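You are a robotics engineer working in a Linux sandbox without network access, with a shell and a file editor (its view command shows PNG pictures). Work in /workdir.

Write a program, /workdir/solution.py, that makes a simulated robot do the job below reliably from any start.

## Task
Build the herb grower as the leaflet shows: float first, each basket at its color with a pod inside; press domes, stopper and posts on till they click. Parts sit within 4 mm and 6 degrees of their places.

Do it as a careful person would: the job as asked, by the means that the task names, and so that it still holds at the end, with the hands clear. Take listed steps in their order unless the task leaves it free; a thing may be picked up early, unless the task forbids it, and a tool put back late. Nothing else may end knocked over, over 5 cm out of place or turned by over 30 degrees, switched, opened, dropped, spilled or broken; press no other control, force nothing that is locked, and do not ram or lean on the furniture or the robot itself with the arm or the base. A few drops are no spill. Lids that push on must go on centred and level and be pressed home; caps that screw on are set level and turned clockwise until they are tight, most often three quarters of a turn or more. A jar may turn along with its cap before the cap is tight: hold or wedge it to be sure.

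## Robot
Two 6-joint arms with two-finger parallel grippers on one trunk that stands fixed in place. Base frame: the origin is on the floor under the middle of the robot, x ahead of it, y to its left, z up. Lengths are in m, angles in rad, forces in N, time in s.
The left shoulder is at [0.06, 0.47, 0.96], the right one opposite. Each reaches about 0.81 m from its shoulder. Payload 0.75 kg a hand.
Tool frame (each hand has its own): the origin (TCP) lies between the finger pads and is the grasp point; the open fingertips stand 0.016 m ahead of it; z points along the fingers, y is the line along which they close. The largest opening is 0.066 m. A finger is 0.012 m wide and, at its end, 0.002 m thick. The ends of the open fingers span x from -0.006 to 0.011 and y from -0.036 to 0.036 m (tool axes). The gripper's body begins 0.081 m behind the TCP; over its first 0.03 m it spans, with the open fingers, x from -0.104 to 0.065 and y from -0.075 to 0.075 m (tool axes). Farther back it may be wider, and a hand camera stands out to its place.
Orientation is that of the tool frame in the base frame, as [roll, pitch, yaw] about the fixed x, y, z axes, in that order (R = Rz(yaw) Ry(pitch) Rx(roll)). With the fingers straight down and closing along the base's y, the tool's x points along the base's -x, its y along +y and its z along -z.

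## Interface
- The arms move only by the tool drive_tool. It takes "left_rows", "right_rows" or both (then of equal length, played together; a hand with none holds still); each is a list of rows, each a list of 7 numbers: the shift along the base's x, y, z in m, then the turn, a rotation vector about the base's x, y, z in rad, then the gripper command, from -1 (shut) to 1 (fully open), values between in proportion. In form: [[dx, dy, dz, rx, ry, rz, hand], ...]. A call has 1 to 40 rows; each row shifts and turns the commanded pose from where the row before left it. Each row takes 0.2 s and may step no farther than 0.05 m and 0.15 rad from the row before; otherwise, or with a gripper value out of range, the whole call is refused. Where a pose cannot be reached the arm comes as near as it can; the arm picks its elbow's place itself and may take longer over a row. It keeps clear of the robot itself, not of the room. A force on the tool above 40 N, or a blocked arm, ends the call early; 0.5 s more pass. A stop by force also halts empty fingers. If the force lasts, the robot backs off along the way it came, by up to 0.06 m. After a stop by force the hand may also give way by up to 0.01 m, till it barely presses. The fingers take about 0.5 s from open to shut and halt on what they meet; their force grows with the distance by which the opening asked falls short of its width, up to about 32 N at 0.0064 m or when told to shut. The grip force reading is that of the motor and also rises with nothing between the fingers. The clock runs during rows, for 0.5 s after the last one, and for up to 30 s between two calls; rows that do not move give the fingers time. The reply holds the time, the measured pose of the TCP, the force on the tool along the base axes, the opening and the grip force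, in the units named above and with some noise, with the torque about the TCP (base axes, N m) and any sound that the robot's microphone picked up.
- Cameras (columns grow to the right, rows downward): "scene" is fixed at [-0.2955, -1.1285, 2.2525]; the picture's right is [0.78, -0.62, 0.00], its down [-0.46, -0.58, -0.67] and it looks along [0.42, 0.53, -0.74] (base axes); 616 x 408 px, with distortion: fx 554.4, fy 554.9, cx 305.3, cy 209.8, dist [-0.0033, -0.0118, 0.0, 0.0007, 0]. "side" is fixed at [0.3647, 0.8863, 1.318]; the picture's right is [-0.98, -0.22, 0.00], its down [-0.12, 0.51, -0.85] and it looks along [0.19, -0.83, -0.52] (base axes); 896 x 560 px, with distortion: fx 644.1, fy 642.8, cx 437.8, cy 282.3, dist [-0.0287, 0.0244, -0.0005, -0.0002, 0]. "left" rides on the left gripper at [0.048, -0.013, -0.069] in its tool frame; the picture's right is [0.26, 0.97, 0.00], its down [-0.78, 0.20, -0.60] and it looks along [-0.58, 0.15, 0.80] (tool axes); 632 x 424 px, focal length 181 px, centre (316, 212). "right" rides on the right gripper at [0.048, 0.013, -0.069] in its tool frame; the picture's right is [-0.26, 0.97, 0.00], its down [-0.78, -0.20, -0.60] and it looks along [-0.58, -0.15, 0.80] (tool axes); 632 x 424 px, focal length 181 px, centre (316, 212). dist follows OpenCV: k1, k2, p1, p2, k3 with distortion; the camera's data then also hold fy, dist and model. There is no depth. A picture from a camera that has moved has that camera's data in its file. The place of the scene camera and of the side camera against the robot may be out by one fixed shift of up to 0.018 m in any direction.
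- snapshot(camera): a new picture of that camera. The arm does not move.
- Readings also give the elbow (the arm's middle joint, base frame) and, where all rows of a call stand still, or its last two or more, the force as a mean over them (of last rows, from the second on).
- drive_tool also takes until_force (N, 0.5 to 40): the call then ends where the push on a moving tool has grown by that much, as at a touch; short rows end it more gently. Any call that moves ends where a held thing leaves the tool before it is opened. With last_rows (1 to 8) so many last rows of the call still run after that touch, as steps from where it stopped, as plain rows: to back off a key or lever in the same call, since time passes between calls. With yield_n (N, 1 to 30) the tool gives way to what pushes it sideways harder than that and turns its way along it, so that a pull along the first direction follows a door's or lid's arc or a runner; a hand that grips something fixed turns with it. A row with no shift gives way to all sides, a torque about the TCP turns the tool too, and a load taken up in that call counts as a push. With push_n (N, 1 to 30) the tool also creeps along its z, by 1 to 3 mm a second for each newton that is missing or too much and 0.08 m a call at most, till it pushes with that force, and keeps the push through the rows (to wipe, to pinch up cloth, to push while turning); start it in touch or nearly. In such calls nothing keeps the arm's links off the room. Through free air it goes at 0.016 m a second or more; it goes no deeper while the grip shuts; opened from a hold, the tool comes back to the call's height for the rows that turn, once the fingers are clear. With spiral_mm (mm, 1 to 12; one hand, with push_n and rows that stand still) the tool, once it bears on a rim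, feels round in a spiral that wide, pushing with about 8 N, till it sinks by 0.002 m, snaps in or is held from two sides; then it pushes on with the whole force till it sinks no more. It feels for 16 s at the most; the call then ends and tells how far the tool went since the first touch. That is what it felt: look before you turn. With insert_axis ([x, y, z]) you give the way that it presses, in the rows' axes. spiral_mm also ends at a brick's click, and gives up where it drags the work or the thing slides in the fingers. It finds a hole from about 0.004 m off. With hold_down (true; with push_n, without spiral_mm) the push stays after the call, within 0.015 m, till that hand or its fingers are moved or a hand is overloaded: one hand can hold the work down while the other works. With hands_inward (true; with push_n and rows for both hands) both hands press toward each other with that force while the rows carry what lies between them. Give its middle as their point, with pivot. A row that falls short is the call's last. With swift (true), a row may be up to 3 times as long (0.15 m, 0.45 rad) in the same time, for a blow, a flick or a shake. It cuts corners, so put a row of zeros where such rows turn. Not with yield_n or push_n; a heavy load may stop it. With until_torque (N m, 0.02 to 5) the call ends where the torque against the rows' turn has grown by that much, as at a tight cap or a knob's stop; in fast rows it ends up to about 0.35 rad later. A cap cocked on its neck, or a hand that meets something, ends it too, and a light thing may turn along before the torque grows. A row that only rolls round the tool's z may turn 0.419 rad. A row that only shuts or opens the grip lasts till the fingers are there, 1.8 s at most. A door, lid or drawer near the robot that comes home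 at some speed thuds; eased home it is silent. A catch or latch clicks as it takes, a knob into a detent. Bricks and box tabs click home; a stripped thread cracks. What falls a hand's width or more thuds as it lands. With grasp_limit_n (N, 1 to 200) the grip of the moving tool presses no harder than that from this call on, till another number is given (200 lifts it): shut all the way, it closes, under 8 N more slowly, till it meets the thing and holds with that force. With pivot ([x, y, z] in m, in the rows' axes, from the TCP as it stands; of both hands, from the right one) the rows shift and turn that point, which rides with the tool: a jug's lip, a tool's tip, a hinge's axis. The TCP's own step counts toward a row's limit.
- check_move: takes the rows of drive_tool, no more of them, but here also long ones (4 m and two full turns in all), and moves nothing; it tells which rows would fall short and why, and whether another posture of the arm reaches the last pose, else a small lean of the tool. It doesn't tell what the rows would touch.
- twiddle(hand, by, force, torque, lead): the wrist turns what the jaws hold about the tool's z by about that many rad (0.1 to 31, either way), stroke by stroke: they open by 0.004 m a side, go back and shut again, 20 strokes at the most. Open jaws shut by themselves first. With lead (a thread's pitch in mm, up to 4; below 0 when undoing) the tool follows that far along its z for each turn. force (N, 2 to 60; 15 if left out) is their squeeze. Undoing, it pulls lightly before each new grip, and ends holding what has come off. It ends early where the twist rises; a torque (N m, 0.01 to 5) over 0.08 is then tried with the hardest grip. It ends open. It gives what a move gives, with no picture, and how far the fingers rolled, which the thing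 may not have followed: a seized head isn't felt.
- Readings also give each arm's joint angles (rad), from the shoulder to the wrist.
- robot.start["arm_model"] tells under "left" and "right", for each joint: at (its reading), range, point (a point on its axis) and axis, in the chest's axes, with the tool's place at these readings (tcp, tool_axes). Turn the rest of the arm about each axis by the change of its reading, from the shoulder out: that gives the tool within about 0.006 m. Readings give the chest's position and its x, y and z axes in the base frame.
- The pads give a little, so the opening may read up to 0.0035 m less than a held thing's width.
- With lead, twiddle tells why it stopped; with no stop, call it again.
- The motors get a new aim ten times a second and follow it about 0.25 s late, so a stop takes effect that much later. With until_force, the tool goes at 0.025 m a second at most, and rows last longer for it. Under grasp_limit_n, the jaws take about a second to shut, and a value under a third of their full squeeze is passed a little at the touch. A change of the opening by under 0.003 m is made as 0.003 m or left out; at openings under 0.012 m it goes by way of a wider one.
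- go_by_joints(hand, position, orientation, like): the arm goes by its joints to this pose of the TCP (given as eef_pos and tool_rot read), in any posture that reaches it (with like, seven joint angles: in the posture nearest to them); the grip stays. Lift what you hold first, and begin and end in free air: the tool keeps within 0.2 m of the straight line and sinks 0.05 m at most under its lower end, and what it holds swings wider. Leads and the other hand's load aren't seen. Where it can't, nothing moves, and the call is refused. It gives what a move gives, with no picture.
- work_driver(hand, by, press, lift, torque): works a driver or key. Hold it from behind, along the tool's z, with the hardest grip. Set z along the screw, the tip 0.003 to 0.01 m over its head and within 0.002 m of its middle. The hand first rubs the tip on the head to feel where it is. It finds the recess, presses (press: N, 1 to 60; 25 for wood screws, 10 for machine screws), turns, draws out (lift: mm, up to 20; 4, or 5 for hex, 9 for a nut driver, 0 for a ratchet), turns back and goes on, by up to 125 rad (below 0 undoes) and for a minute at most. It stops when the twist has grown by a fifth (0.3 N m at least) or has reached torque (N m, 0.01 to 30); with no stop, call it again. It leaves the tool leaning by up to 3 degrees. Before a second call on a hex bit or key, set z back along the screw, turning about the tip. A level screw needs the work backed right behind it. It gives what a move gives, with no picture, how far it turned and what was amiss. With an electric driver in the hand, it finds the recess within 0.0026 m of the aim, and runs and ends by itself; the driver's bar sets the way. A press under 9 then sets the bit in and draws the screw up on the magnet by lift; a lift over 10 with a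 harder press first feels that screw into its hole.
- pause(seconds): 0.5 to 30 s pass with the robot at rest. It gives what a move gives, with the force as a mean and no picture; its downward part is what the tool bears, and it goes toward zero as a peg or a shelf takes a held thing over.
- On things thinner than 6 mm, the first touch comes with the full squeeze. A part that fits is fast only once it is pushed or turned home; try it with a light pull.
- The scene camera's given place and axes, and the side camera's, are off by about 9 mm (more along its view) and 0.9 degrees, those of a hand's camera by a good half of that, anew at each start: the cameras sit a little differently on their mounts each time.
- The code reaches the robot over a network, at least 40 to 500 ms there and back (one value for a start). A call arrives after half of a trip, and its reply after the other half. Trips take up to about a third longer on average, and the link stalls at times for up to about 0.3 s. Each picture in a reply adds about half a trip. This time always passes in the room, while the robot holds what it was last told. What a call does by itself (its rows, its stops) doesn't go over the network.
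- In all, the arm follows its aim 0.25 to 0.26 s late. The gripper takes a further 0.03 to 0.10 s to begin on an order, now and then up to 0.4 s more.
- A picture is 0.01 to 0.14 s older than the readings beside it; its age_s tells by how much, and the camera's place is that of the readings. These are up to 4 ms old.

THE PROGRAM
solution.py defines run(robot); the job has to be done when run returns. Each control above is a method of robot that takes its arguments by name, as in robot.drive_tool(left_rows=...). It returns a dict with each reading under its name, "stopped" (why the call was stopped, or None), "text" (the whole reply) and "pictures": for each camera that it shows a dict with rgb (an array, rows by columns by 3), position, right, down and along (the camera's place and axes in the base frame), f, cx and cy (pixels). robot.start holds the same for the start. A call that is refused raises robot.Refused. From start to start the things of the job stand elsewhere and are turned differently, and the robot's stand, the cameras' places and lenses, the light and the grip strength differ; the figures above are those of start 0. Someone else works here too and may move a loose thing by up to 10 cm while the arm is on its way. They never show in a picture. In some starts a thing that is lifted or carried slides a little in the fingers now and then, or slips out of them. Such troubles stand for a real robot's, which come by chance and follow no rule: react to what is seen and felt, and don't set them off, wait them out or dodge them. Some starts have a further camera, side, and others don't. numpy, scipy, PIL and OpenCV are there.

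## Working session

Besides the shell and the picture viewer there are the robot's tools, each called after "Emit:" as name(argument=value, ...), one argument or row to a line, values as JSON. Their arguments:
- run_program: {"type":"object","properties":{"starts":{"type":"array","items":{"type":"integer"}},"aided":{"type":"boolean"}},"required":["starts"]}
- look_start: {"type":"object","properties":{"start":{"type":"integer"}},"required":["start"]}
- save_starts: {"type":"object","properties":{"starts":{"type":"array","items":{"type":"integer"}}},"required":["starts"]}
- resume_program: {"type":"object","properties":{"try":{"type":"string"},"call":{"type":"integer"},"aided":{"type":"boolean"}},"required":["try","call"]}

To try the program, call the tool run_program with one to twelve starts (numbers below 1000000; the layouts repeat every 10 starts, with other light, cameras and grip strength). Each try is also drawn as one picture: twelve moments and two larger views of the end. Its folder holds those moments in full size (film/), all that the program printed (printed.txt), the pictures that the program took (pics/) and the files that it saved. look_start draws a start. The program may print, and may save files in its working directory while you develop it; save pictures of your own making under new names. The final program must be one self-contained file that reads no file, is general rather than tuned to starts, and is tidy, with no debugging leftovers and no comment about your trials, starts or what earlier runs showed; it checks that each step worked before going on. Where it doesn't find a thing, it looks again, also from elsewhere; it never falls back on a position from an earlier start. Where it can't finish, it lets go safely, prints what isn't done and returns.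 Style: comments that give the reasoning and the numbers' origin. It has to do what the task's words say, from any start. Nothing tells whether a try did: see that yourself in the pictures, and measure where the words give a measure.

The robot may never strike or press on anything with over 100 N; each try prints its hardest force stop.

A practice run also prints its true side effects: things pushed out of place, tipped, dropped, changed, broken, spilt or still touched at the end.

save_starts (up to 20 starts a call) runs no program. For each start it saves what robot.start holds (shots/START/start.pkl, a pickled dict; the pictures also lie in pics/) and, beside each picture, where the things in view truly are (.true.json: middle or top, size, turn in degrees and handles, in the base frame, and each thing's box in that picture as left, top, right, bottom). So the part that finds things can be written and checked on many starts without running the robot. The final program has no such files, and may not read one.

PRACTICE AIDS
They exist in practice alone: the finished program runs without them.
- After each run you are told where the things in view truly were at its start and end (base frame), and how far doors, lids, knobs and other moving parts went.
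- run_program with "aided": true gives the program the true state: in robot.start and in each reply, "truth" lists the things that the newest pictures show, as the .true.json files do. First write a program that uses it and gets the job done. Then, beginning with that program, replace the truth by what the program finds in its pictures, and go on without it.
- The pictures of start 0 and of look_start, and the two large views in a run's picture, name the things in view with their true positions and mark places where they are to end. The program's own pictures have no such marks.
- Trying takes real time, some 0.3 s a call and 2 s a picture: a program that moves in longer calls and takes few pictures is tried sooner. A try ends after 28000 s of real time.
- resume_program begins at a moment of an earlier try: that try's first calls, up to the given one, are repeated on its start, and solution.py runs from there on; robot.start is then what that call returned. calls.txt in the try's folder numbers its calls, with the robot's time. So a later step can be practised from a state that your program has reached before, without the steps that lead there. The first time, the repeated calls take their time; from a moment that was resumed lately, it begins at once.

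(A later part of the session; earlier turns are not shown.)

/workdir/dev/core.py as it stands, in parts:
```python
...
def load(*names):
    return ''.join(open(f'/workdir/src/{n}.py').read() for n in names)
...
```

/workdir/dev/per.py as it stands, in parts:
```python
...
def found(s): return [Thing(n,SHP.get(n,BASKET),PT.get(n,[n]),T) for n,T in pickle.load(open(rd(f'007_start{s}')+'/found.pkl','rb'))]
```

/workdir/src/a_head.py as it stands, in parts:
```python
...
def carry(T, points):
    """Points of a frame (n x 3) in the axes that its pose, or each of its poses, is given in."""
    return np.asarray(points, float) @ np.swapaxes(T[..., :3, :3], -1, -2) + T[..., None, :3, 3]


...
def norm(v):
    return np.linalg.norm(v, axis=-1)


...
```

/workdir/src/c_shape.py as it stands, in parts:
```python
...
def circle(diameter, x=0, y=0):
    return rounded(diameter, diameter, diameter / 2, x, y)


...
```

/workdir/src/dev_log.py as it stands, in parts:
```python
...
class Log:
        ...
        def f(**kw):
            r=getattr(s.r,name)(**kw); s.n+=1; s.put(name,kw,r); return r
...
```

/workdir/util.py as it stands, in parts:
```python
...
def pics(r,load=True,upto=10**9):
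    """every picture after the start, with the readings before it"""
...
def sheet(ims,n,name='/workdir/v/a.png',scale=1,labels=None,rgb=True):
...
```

View /workdir/start0/pics/000_side.png

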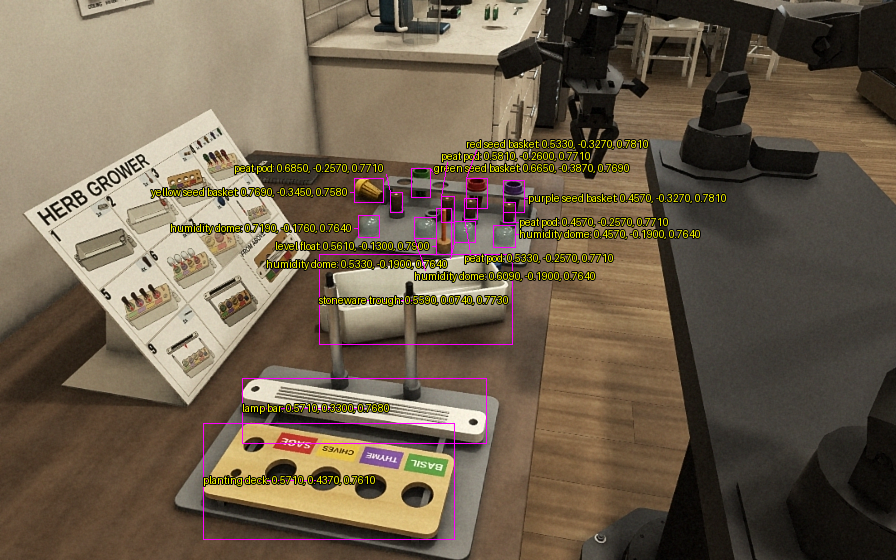

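```bash
cd /workdir && ls runs runs/007_start20 runs/007_start20/pics | head -80; cat dev/fake.py; cat util.py; ls dev v; cat dev/o2.py
```

```text
runs:
002_start0
003_start0
004_start0
005_start0
006_start0
006_start1
006_start2
006_start8
007_start20
007_start21
007_start22
007_start23
007_start24
007_start25
007_start26
007_start27
007_start28
007_start29

runs/007_start20:
cal.pkl
cal2.pkl
cal20.pkl
calls.txt
film
film.png
fitted.pkl
found.pkl
found2.pkl
log.pkl
out.txt
pics
printed.txt
solution.py

runs/007_start20/pics:
000_left.json
000_left.png
000_right.json
000_right.png
000_scene.json
000_scene.png
000_side.json
000_side.png
006_left.json
006_left.png
008_left.json
008_left.png
011_left.json
011_left.png
013_left.json
013_left.png
016_left.json
016_left.png
018_left.json
018_left.png
021_left.json
021_left.png
024_left.json
024_left.png
026_left.json
026_left.png
029_left.json
029_left.png
033_right.json
033_right.png
036_right.json
036_right.png
038_right.json
038_right.png
041_right.json
041_right.png
044_right.json
044_right.png
046_right.json
046_right.png
049_right.json
049_right.png
051_right.json
# a kinematic stand-in for the robot, to catch plain bugs before a real try
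import sys,os,pickle,numpy as np,time
sys.path.insert(0,'/workdir'); import util
src=open('/workdir/solution.py').read(); G={}; exec(compile(src,'/workdir/solution.py','exec'),G)
class R:
    class Refused(Exception): pass
    def __init__(s,d):
        s.start=util.calls(d)[0][2]; s.r=dict(s.start); s.a={h:G['Arm'](s,h) for h in('left','right')}; s.T={h:a.fk(a.command) for h,a in s.a.items()}; s.t=0
        s.P=util.pics(d,upto=2)[0]
    def reply(s):
        r=dict(s.r); r.update(stopped=None,text='',pictures={},time_s=s.t)
        for h,a in s.a.items():
            q=a.ik(s.T[h]); q=q+a.rest(q)[0]; r[h+'_eef_pos']=list(a.fk(q)[:3,3]); r[h+'_joint angles']=list(np.insert(q,2,0)); s.__dict__[h]=a.fk(q)
        return r
    def drive_tool(s,**kw):
        for h in s.a:
            for row in kw.get(h+'_rows',[]):
                assert np.linalg.norm(row[:3])<=.05 and np.linalg.norm(row[3:6])<=.15
                s.T[h]=G['nudged'](s.T[h],np.array(row[:6])); s.t+=.2; s.r[h+'_grip_width']=(row[6]+1)*.033
        s.t+=.9; return s.reply()
    def pause(s,seconds): s.t+=seconds; return s.reply()
    def snapshot(s,camera):
        s.reply(); C=s.__dict__[camera]@s.a[camera].stated_mount; p=dict(s.P); p.update(position=C[:3,3],right=C[:3,0],down=C[:3,1],along=C[:3,2]); s.t+=.6
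        return {'pictures':{camera:p}}
if __name__=='__main__':
    os.makedirs('/tmp/f',exist_ok=True); os.chdir('/tmp/f')
    G['calibrate']=lambda a,v:(np.zeros((3,3)),0); G['fit']=lambda *a,**k:0
    r=R('/workdir/runs/'+sys.argv[1]); t=time.time(); G['run'](r); print(open('out.txt').read(),r.t,time.time()-t)
import pickle,glob,cv2,numpy as np,re,os
from scipy.spatial.transform import Rotation as Rot
np.set_printoptions(precision=4,suppress=True,linewidth=200)
def rundir(r):
    return r if '/' in str(r) else glob.glob(f'/workdir/runs/{int(r):03d}_*')[0]
def calls(r):
    f=open(rundir(r)+'/log.pkl','rb'); L=[]
    while True:
        try: L.append(pickle.load(f))
        except Exception: return L
def pics(r,load=True,upto=10**9):
    """every picture after the start, with the readings before it"""
    d=rundir(r); files=sorted([f for f in glob.glob(d+'/pics/*.png') if not os.path.basename(f).startswith('000_')],key=lambda f:int(os.path.basename(f).split('_')[0]))
    out=[];last=None;k=0
    for i,(name,kw,rep) in enumerate(calls(r)):
        if 'left_eef_pos' in rep: last=rep
        if name=='snapshot':
            if k>=upto: break
            c=kw['camera']; p=dict(rep['pictures'][c]); p['cam']=c; p['file']=files[k]; k+=1; p['call']=i
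            assert p['file'].endswith(c+'.png')
            if load: p['rgb']=cv2.imread(p['file'])[...,::-1].copy()
            p['read']=last; p['truth']=rep.get('truth'); out.append(p)
    return out
def sheet(ims,n,name='/workdir/v/a.png',scale=1,labels=None,rgb=True):
    ims=[cv2.resize(np.ascontiguousarray(i[...,::-1] if rgb else i),None,fx=scale,fy=scale,interpolation=cv2.INTER_CUBIC if scale>1 else cv2.INTER_AREA) for i in ims]
    h=max(i.shape[0] for i in ims);w=max(i.shape[1] for i in ims)
    S=np.zeros((h*((len(ims)+n-1)//n),w*n,3),np.uint8)
    for k,i in enumerate(ims):
        if labels is not None: cv2.putText(i,str(labels[k]),(3,16),0,0.55,(0,255,255),2)
        S[k//n*h:k//n*h+i.shape[0],k%n*w:k%n*w+i.shape[1]]=i
    cv2.imwrite(name,S)
dev:
c1.py
c2.py
cal1.py
core.py
d1.py
dims.json
dims.py
dims2.py
dims3.py
dims_out.json
dims_poses.pkl
f1.py
fake.py
kin2.py
m1.py
m2.py
mkset.py
mkset2.py
o1.py
o2.py
per.py
r1.py
r2.py
r3.py
r4.py
r5.py
rect.py
servo2.py
servo3.py
sv.py

v:
a.png
b.png
c.png
d.png
from per import *
ims=[];lab=[]
for s,n in [(25,'stopper'),(26,'stopper'),(22,'purple'),(20,'yellow'),(24,'yellow'),(29,'yellow'),(27,'float'),(24,'dome'),(27,'dome')]:
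    arms,V,T=calibrated(globals(),f'007_start{s}','cal.pkl',44); K=found(s)
    t=min([t for t in K if t.name==n],key=lambda t:t.middle[0]); O=[o for o in K if o is not t]; zt=np.mean([o.pose[2,3] for o in K if o.name in('small','large')])
    W=showing(t,V)[:5]; t0=time.time(); G=guesses(t,W,zt,t.middle[:2]-.11,t.middle[:2]+.11,1 if n!='dome' else 3); R=ranked(t,G,W,O)
    print(s,n,f'{time.time()-t0:.1f}s',[round(float(norm(v.eye-t.middle)),2) for v in W],' | '.join(f'{r[1]:.2f}/{r[2]:.2f} l{lean_of(r[3].pose)/DEG:.0f} {norm(r[3].middle-t.middle)*1000:.0f}' for r in R))
    t=min(R,key=lambda r:norm(r[3].middle-t.middle))[3] if n=='dome' else R[0][3]
    if n=='dome':
        for _ in range(3): e=fit([t],W,[spread(t,3,3,15,3)],O,(2,1.5,1,1)); print('   ',e,lean_of(t.pose)/DEG,t.pose[:3,2],(t.pose[2,3]-zt)*1000)
    for v in W[:4 if n=='dome' or s==26 else 1]: ims.append(draw(v,[t],O,k=6,box=True)); lab.append(f'{s} {n}')
tiles(ims,6,300,lab)
```

```bash
cd /workdir && ls v; cat runs/007_start20/out.txt | tail -50; cat runs/007_start20/printed.txt | tail -30; python - <<'E'
import util,cv2,numpy as np
P=util.pics('runs/007_start20')
print(len(P))
util.sheet([p['rgb'] for p in P[:20]],5,scale=.5,labels=list(range(20)))
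E
```

```text
a.png
b.png
c.png
d.png
survey left [-2.6   0.6   0.5  -0.49  9.    0.04] None
survey right [-0.3  -1.5   0.8  -1.14  2.28 -3.92] None
survey right [-1.1  -0.4   0.1   0.82 -0.64 -4.97] None
survey right [-0.6  -0.5   1.1   2.63 -0.71 -5.73] None
survey right [ 0.1  -1.2   1.   -4.67  4.33 -0.41] None
survey right [ 2.    1.3   2.3  -0.03 -7.21  1.93] None
survey right [-0.3   0.    0.2  -0.18 -2.73  1.86] None
survey right [-0.9  -0.6   0.6  -2.59 -0.98 -1.53] None
survey right [-0.2  -0.3  -0.3   0.89 -3.32  4.78] None
survey right [-1.4  -0.7   0.3  -5.8   1.9  -2.34] None
survey right [ 0.1  -0.5  -0.4  -4.3  -3.76 -0.54] None
cal 49 0.1321648123595347 3.158440456 [array([ -6.83,  -2.51,   3.51,  13.03, -18.25,  71.44,  -5.28,  -5.52,  -0.18,  -0.83,  -6.05,  -0.6 ,   0.22,  -0.3 ,  -0.67]), array([  0.7 ,   2.03,  -6.34,   7.51, -21.99,  -9.94,   7.07,   3.56,  -4.28,  -2.41, -13.35,  -0.28,  -0.22,   0.3 ,   0.67])] 0.0 112.8
look left [0.56 0.07 0.77] [0.54 0.11 0.9 ] 0.04
look left [0.57 0.44 0.77] [0.6  0.45 0.89] 0.07
look left [0.57 0.33 0.77] [0.51 0.23 0.92] 0.09
look left [0.52 0.27 0.83] [0.47 0.3  0.95] 0.08
look left [0.62 0.27 0.83] [0.62 0.33 0.95] 0.04
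look left [0.46 0.02 0.78] [ 0.39 -0.01  0.89] 0.08
look left [0.67 0.13 0.78] [0.6  0.12 0.89] 0.03
look left [0.47 0.44 0.76] [0.41 0.41 0.88] 0.08
look left [0.67 0.44 0.76] [0.64 0.44 0.89] 0.04
look left [0.47 0.33 0.76] [0.45 0.35 0.89] 0.04
look left [0.67 0.33 0.76] [0.62 0.36 0.88] 0.03
look right [ 0.56 -0.13  0.79] [ 0.57 -0.14  0.92] 0.03
look right [ 0.67 -0.39  0.77] [ 0.66 -0.39  0.9 ] 0.03
look right [ 0.46 -0.26  0.77] [ 0.44 -0.29  0.9 ] 0.04
look right [ 0.46 -0.33  0.78] [ 0.44 -0.3   0.91] 0.04
look right [ 0.54 -0.26  0.77] [ 0.54 -0.25  0.91] 0.04
look right [ 0.77 -0.34  0.77] [ 0.73 -0.4   0.88] 0.03
look right [ 0.58 -0.26  0.77] [ 0.59 -0.27  0.9 ] 0.03
look right [ 0.54 -0.33  0.78] [ 0.53 -0.4   0.89] 0.04
look right [ 0.69 -0.26  0.77] [ 0.63 -0.21  0.89] 0.04
look right [ 0.46 -0.19  0.76] [ 0.42 -0.13  0.88] 0.04
look right [ 0.54 -0.19  0.76] [ 0.51 -0.21  0.89] 0.04
look right [ 0.61 -0.19  0.76] [ 0.59 -0.25  0.88] 0.03
look right [ 0.72 -0.18  0.76] [ 0.66 -0.2   0.88] 0.04
cal 111 0.15052933628804804 8.086077749000001 [array([ -6.07,  -4.53,   3.98,  13.09, -17.88,  71.44,  -5.32,  -5.49,  -0.11,  -0.71,  -5.98,  -0.6 ,   0.36,   0.74,  -0.06]), array([  3.44,  -4.96,  -0.59,   4.23, -21.75,  -7.13,   6.91,   2.51,  -5.24,  -2.56, -14.1 ,  -0.15,  -0.19,  -0.65,  -0.41])] 244.7
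fit [0.72] [563.27  75.22 741.64] 27.24556287557001
at [-0.7   0.12 -0.82 -0.2  -1.35  2.51]
before [-0.8   0.23 -1.22 -1.7  -2.68  2.56] 0.03 [1.7, -1.1, 3.3] 
shut [-0.9   1.02 -2.23  2.58 -1.5   1.01] 0.0059 [10.8, -12.0, 0.2] 
lift 0.01 [-0.41  3.32 -7.27  8.98  9.43 -7.96] 0.0059 [0.7, 0.0, -13.1] 
lift 0.02 [ -0.02   4.42 -11.31  16.4   16.11 -11.01] 0.0059 [2.5, -1.2, -14.2] 
lift 0.03 [ -0.03   5.52 -16.83  20.86  20.1  -12.02] 0.0061 [-0.5, 0.2, -2.8] 
lift 0 [-2.61  1.39 -1.89 15.85 15.24  0.02] 0.0059 [4.5, -5.6, 8.8] 
drag 0.02 [  0.77   0.72  -2.11   7.22  -3.54 -41.88] 0.0059 [16.9, -18.4, -6.9] 
drag 0.04 [  2.36   0.62  -1.85   5.62  -4.64 -50.43] 0.0065 [16.0, -16.2, -8.1] 
drag 0.06 [  2.46   0.6   -1.91   6.93  -3.15 -43.88] 0.007 [13.2, -13.0, -6.5] 
drag 0.08 [  1.17  -0.43  -2.05   1.21  -5.83 -49.22] 0.0074 [9.3, -9.1, -9.2] 
open [  0.57  -0.44  -1.75   2.25  -2.53 -41.21] 0.0304 [-6.6, 6.4, 0.3] 
50
```

View /workdir/v/a.png

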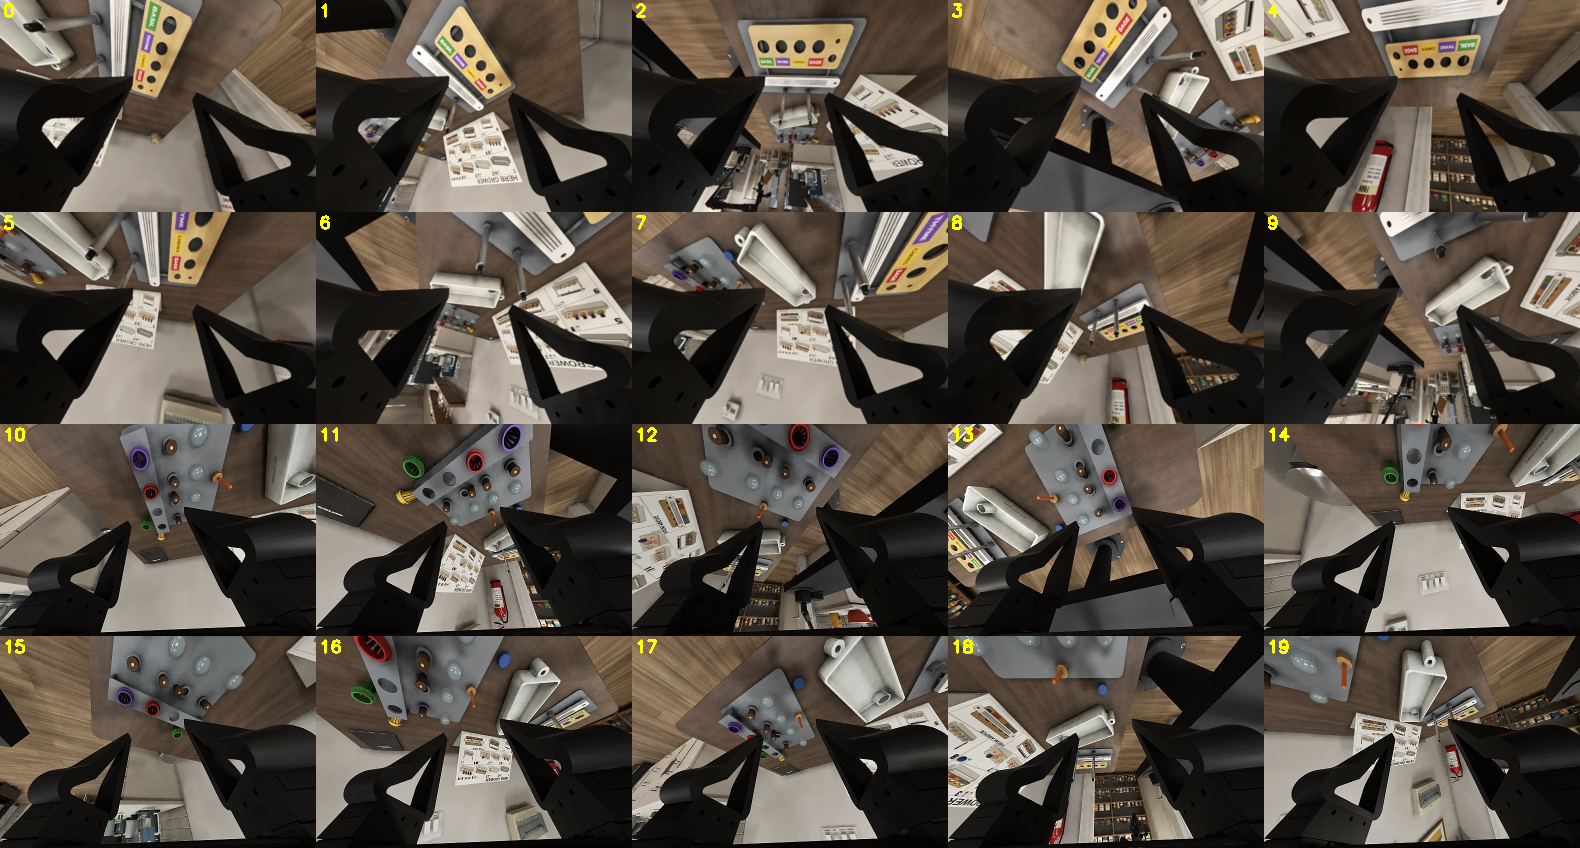

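```bash
cd /workdir/dev && (time python d1.py 20 21 22 23 24 > /tmp/d1a.txt) 2>&1 | grep real & cd /workdir/dev && python d1.py 25 26 27 28 29 > /tmp/d1b.txt; wait; head -15 /tmp/d1a.txt; cat > /workdir/dev/map.py <<'E'
from per import *
def mapof(K,extra=(),k=900):
    im=np.full((int(.62*k),int(1.4*k),3),255,np.uint8)
    px=lambda p:np.int32(np.stack([(0.75-p[...,1])*k,(0.88-p[...,0])*k],-1))
    for s in(1,-1):
        for r,c in((.596,(0,160,0)),(.665,(200,200,0)),(.698,(255,120,0)),(.74,(255,0,0))): cv2.circle(im,tuple(px(np.array([.06,.47*s]))),int(r*k),c,1,cv2.LINE_AA)
    C={'green':(0,150,0),'purple':(120,0,200),'yellow':(220,180,0),'red':(220,0,0),'float':(255,100,0),'stopper':(0,0,255),'pod':(90,50,20),'dome':(0,200,200),'deck':(200,150,60)}
    for t in K:
        for p in px(carry(t.pose,t.shape.lines[:,:3])): cv2.circle(im,tuple(p),1,C.get(t.name,(110,110,110)),-1)
    for p in extra: cv2.circle(im,tuple(px(np.array(p))),2,(255,0,255),-1)
    return im
if __name__=='__main__':
    sheet([mapof(found(s),k=560) for s in range(20,30)],2,labels=list(range(10)))
E
cd /workdir/dev && python map.py
```

```text
real	4m3.882s
20 trough  6 1.8+2.9s 0.73/0.57 l0 d4   <<   0.63/0.57 l1 d5
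20 deck    6 0.9+2.1s 0.89/0.66 l1 d4   <<   0.41/0.59 l1 d4
20 lamp    6 0.9+1.1s 0.89/0.30 l0 d4   <<   0.89/0.29 l0 d4
20 green   18 1.3+2.3s 0.79/0.67 l2 d6   <<   0.61/0.45 l74 d25 | 0.56/0.43 l73 d23
20 purple  18 1.3+3.0s 0.79/0.66 l0 d6   <<   0.63/0.39 l178 d8 | 0.46/0.40 l74 d744
20 yellow  18 1.5+3.1s 0.66/0.65 l77 d9   <<   0.66/0.62 l75 d8 | 0.63/0.61 l76 d29
20 red     18 1.3+2.8s 0.76/0.67 l2 d7   <<   0.59/0.40 l179 d13 | 0.57/0.36 l75 d25
20 float   18 0.9+2.3s 0.86/0.68 l0 d6   <<   0.53/0.38 l90 d26 | 0.52/0.36 l91 d41
20 stopper 18 1.2+2.0s 0.69/0.79 l174 [467.7 -82.4 755.7]   <<   0.67/0.79 l83 [468.8 -81.2 753.3] | 0.67/0.77 l80 [467.9 -84.6 753.6]
20 pod     36 1.4+3.7s 0.90/0.49 l0 d7 | 0.76/0.58 l1 d8 | 0.85/0.48 l1 d6 | 0.82/0.48 l0 d6   <<   0.64/0.47 l176 d11 | 0.64/0.45 l177 d11
20 dome    12 0.7+1.1s 0.64/0.84 l3 d6 | 0.61/0.88 l6 d7 | 0.67/0.78 l2 d6 | 0.62/0.83 l11 d5   <<   0.53/0.55 l176 d12 | 0.52/0.48 l176 d7
20 small   6 1.1+6.7s 0.87/0.86 l0 [ 576.4 -232.   765.1]   <<   0.45/0.68 l0 [ 631.1 -231.9  765.5] | 0.31/0.81 l2 [ 577.  -232.1  768.7]
20 large   1 0.0+0.5s 0.73/0.70 l0 [574.6 375.9 752.1]   <<   
20 post    2 0.0+0.4s 0.79/0.07 l0 [624.5 270.9 834.5] | 0.79/0.05 l0 [524.7 270.5 834.3]   <<   
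21 trough  6 1.9+3.1s 0.75/0.70 l1 d3   <<   0.59/0.70 l0 d3
```

View /workdir/v/a.png

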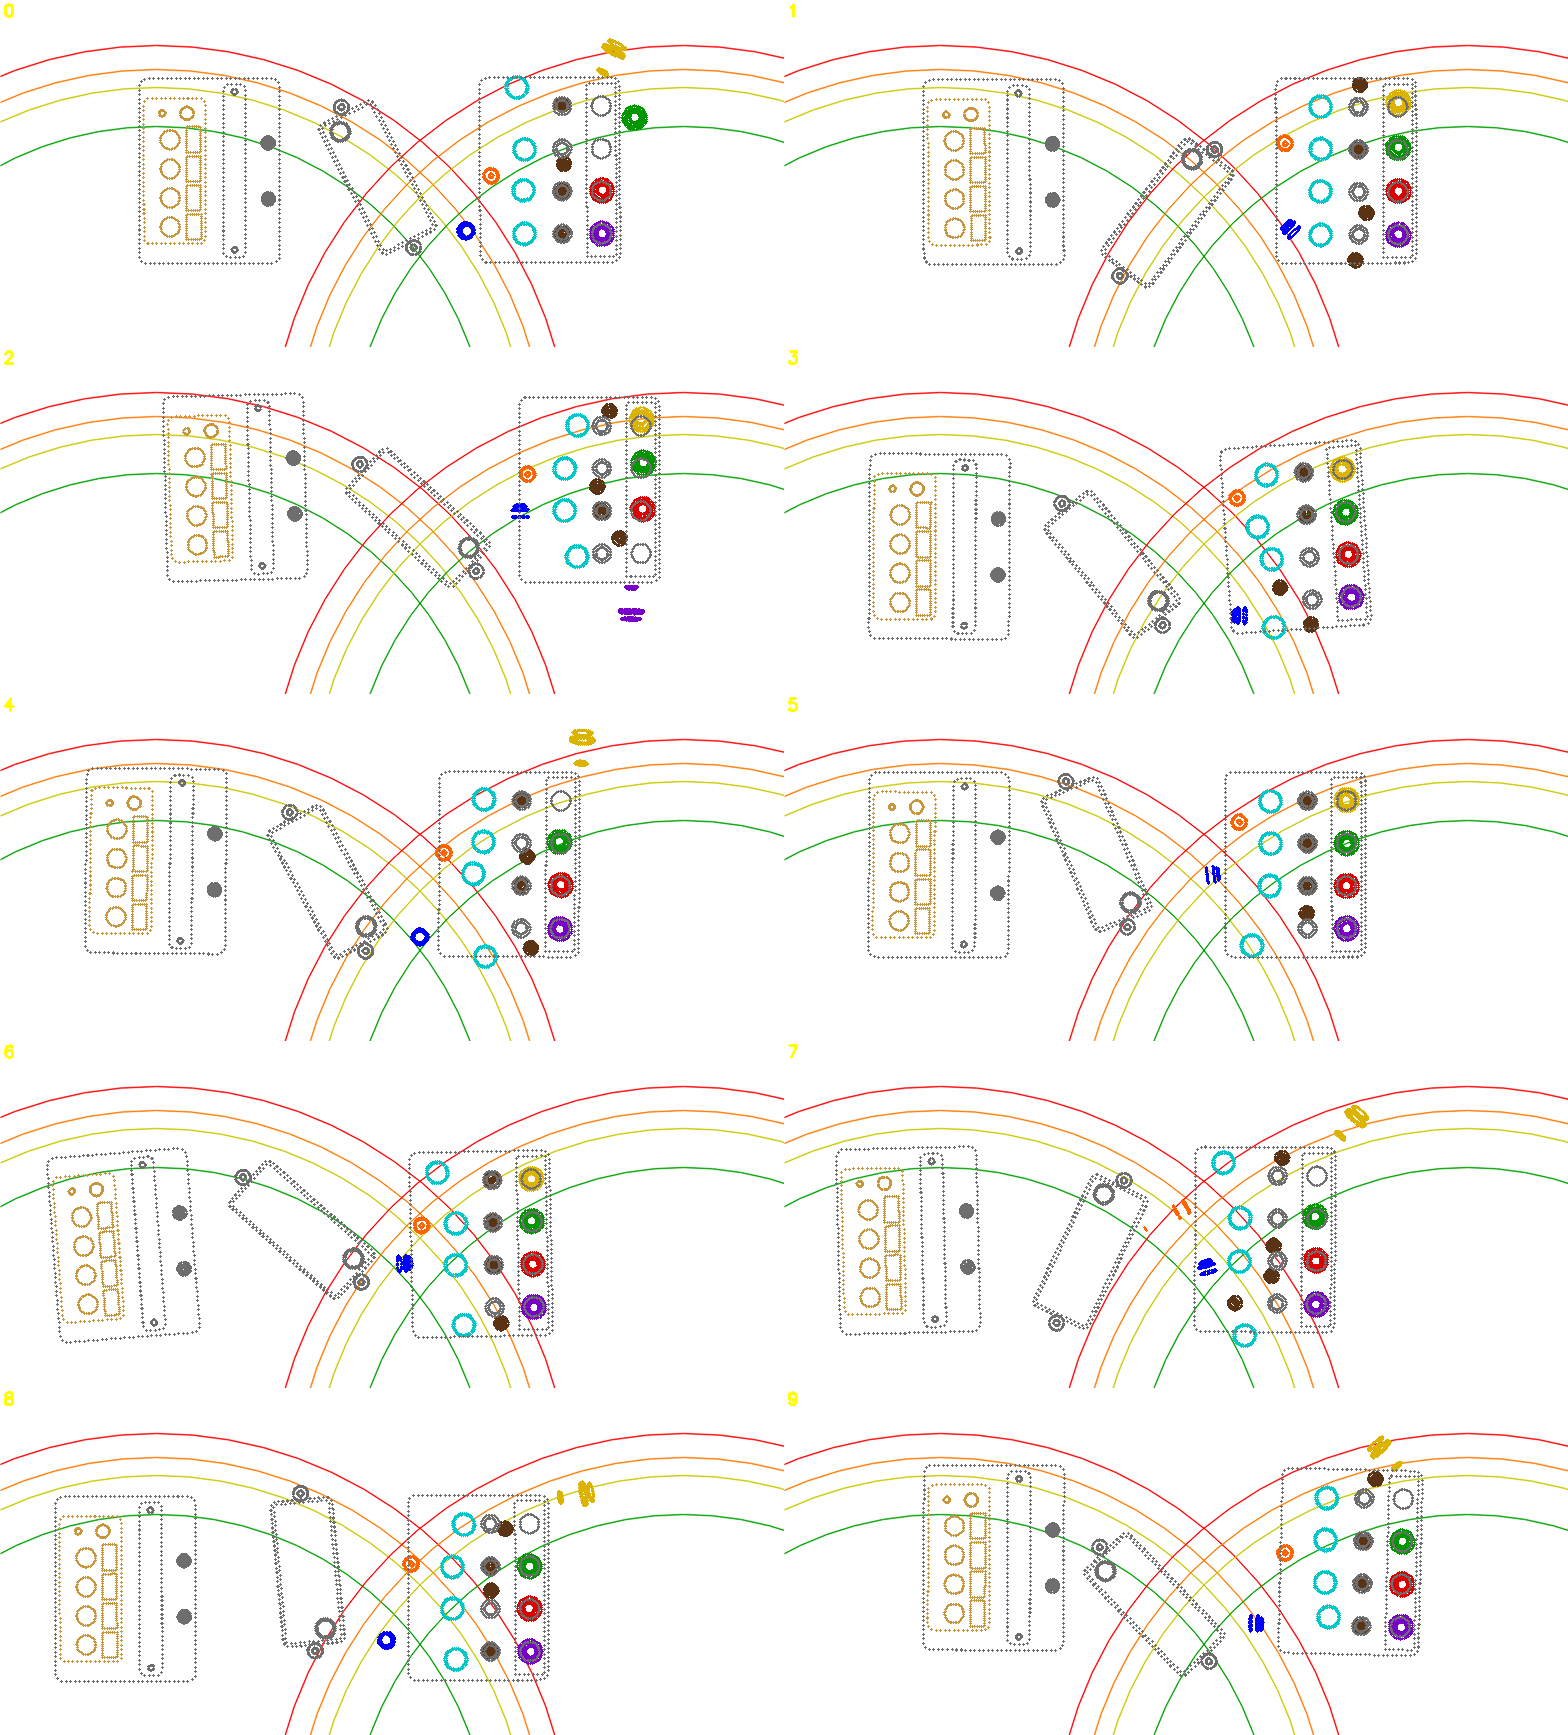

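```bash
cd /workdir && python - <<'E'
import cv2,glob,util,numpy as np
fs=sorted(glob.glob('shots/*/pics/000_side.png'),key=lambda f:int(f.split('/')[1]))
print(fs)
util.sheet([cv2.imread(f'shots/{s}/pics/000_scene.png')[60:360,100:560,::-1] for s in range(10)],4,scale=1,labels=list(range(10)))
E
cat shots/0/pics/000_side.json; python -c "
import json;d=json.load(open('/workdir/shots/0/pics/000_side.true.json'));print(d if not isinstance(d,dict) else d.keys())" | cut -c1-1500
```

```text
['shots/0/pics/000_side.png', 'shots/1/pics/000_side.png', 'shots/2/pics/000_side.png', 'shots/3/pics/000_side.png', 'shots/4/pics/000_side.png', 'shots/5/pics/000_side.png', 'shots/6/pics/000_side.png', 'shots/7/pics/000_side.png', 'shots/8/pics/000_side.png', 'shots/9/pics/000_side.png', 'shots/10/pics/000_side.png', 'shots/11/pics/000_side.png', 'shots/12/pics/000_side.png', 'shots/13/pics/000_side.png', 'shots/14/pics/000_side.png', 'shots/15/pics/000_side.png', 'shots/16/pics/000_side.png', 'shots/17/pics/000_side.png', 'shots/18/pics/000_side.png', 'shots/19/pics/000_side.png']
{"position": [0.3647, 0.8863, 1.318], "right": [-0.9754, -0.2204, 0.0], "down": [-0.1154, 0.511, -0.8518], "along": [0.1877, -0.8309, -0.5239], "f": 644.1, "cx": 437.8, "cy": 282.3, "fy": 642.8, "dist": [-0.0287, 0.0244, -0.0005, -0.0002, 0], "model": "radial", "age_s": 0.08}dict_keys(['time_s', 'things'])
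```

View /workdir/v/a.png

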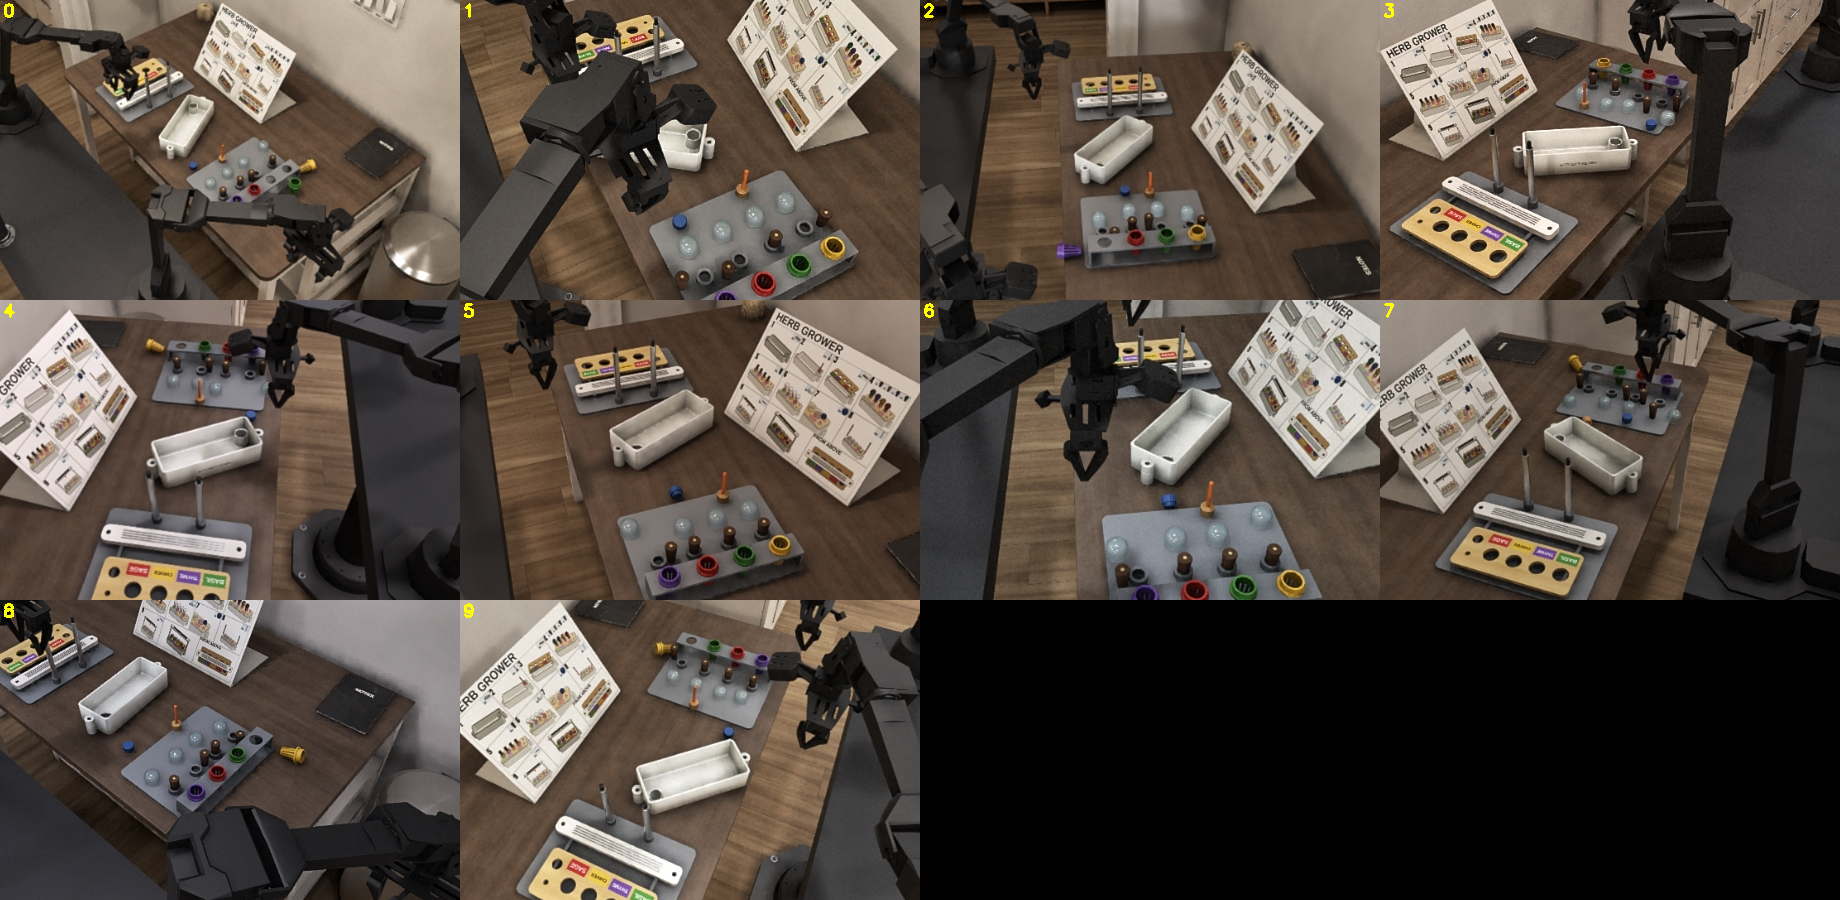

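```bash
cd /workdir/dev && cat > leaf.py <<'E'
from per import *
import json
from scipy.optimize import least_squares
np.set_printoptions(precision=3,suppress=True,linewidth=200)
c=json.load(open('../shots/0/pics/000_side.json')); R=np.array([c['right'],c['down'],c['along']]); E=np.array(c['position'])
px=np.array([[190,405],[26,212],[213,110]],float)
u=cv2.undistortPoints(px[:,None],np.array([[c['f'],0,c['cx']],[0,c['fy'],c['cy']],[0,0,1]]),np.array(c['dist']))[:,0]; d=np.c_[u,np.ones(3)]@R
A=E+d[0]*(.742-E[2])/d[0,2]
def f(z): B=E+d[1]*(z-E[2])/d[1,2]; C=E+d[2]*(z-E[2])/d[2,2]; return B,C,(B-A)@(C-B)
for z in np.arange(.9,1.1,.02): B,C,e=f(z); print(z,A,B,C,round(e,4),norm(C-B),norm(B-A),np.degrees(np.arcsin((z-.742)/norm(B-A))))
E
python leaf.py
```

```text
0.9 [0.819 0.344 0.742] [1.17  0.162 0.9  ] [ 1.16  -0.378  0.9  ] 0.0944 0.5402096145595314 0.4249411483652495 21.82767028480591
0.92 [0.819 0.344 0.742] [1.131 0.197 0.92 ] [ 1.122 -0.317  0.92 ] 0.0724 0.5143622645806065 0.3878560584659085 27.318286582273466
0.9400000000000001 [0.819 0.344 0.742] [1.093 0.232 0.94 ] [ 1.084 -0.257  0.94 ] 0.0522 0.4885149146016816 0.3556077525625814 33.834319144755455
0.9600000000000001 [0.819 0.344 0.742] [1.054 0.266 0.96 ] [ 1.046 -0.196  0.96 ] 0.0338 0.4626675646227566 0.3296189229332513 41.40442511518769
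0.9800000000000001 [0.819 0.344 0.742] [1.016 0.301 0.98 ] [ 1.008 -0.136  0.98 ] 0.017 0.4368202146438317 0.31146043746824337 49.83072036324562
1.0 [0.819 0.344 0.742] [0.977 0.336 1.   ] [ 0.97  -0.075  1.   ] 0.0021 0.41097286466490685 0.3025455055678552 58.51361274431061
1.02 [0.819 0.344 0.742] [0.939 0.37  1.02 ] [ 0.932 -0.015  1.02 ] -0.0111 0.38512551468598183 0.30368926693229575 66.26392981404854
1.04 [0.819 0.344 0.742] [0.9   0.405 1.04 ] [0.894 0.046 1.04 ] -0.0226 0.35927816470705687 0.31478209580534866 71.20664431624195
1.06 [0.819 0.344 0.742] [0.862 0.439 1.06 ] [0.856 0.106 1.06 ] -0.0322 0.3334308147281318 0.33483663764365273 71.75324475304231
1.08 [0.819 0.344 0.742] [0.823 0.474 1.08 ] [0.817 0.167 1.08 ] -0.0402 0.3075834647492069 0.3623680298488988 68.86816496594777
1.1 [0.819 0.344 0.742] [0.785 0.509 1.1  ] [0.779 0.227 1.1  ] -0.0464 0.2817361147702819 0.3958191674032532 64.74976835730989
```

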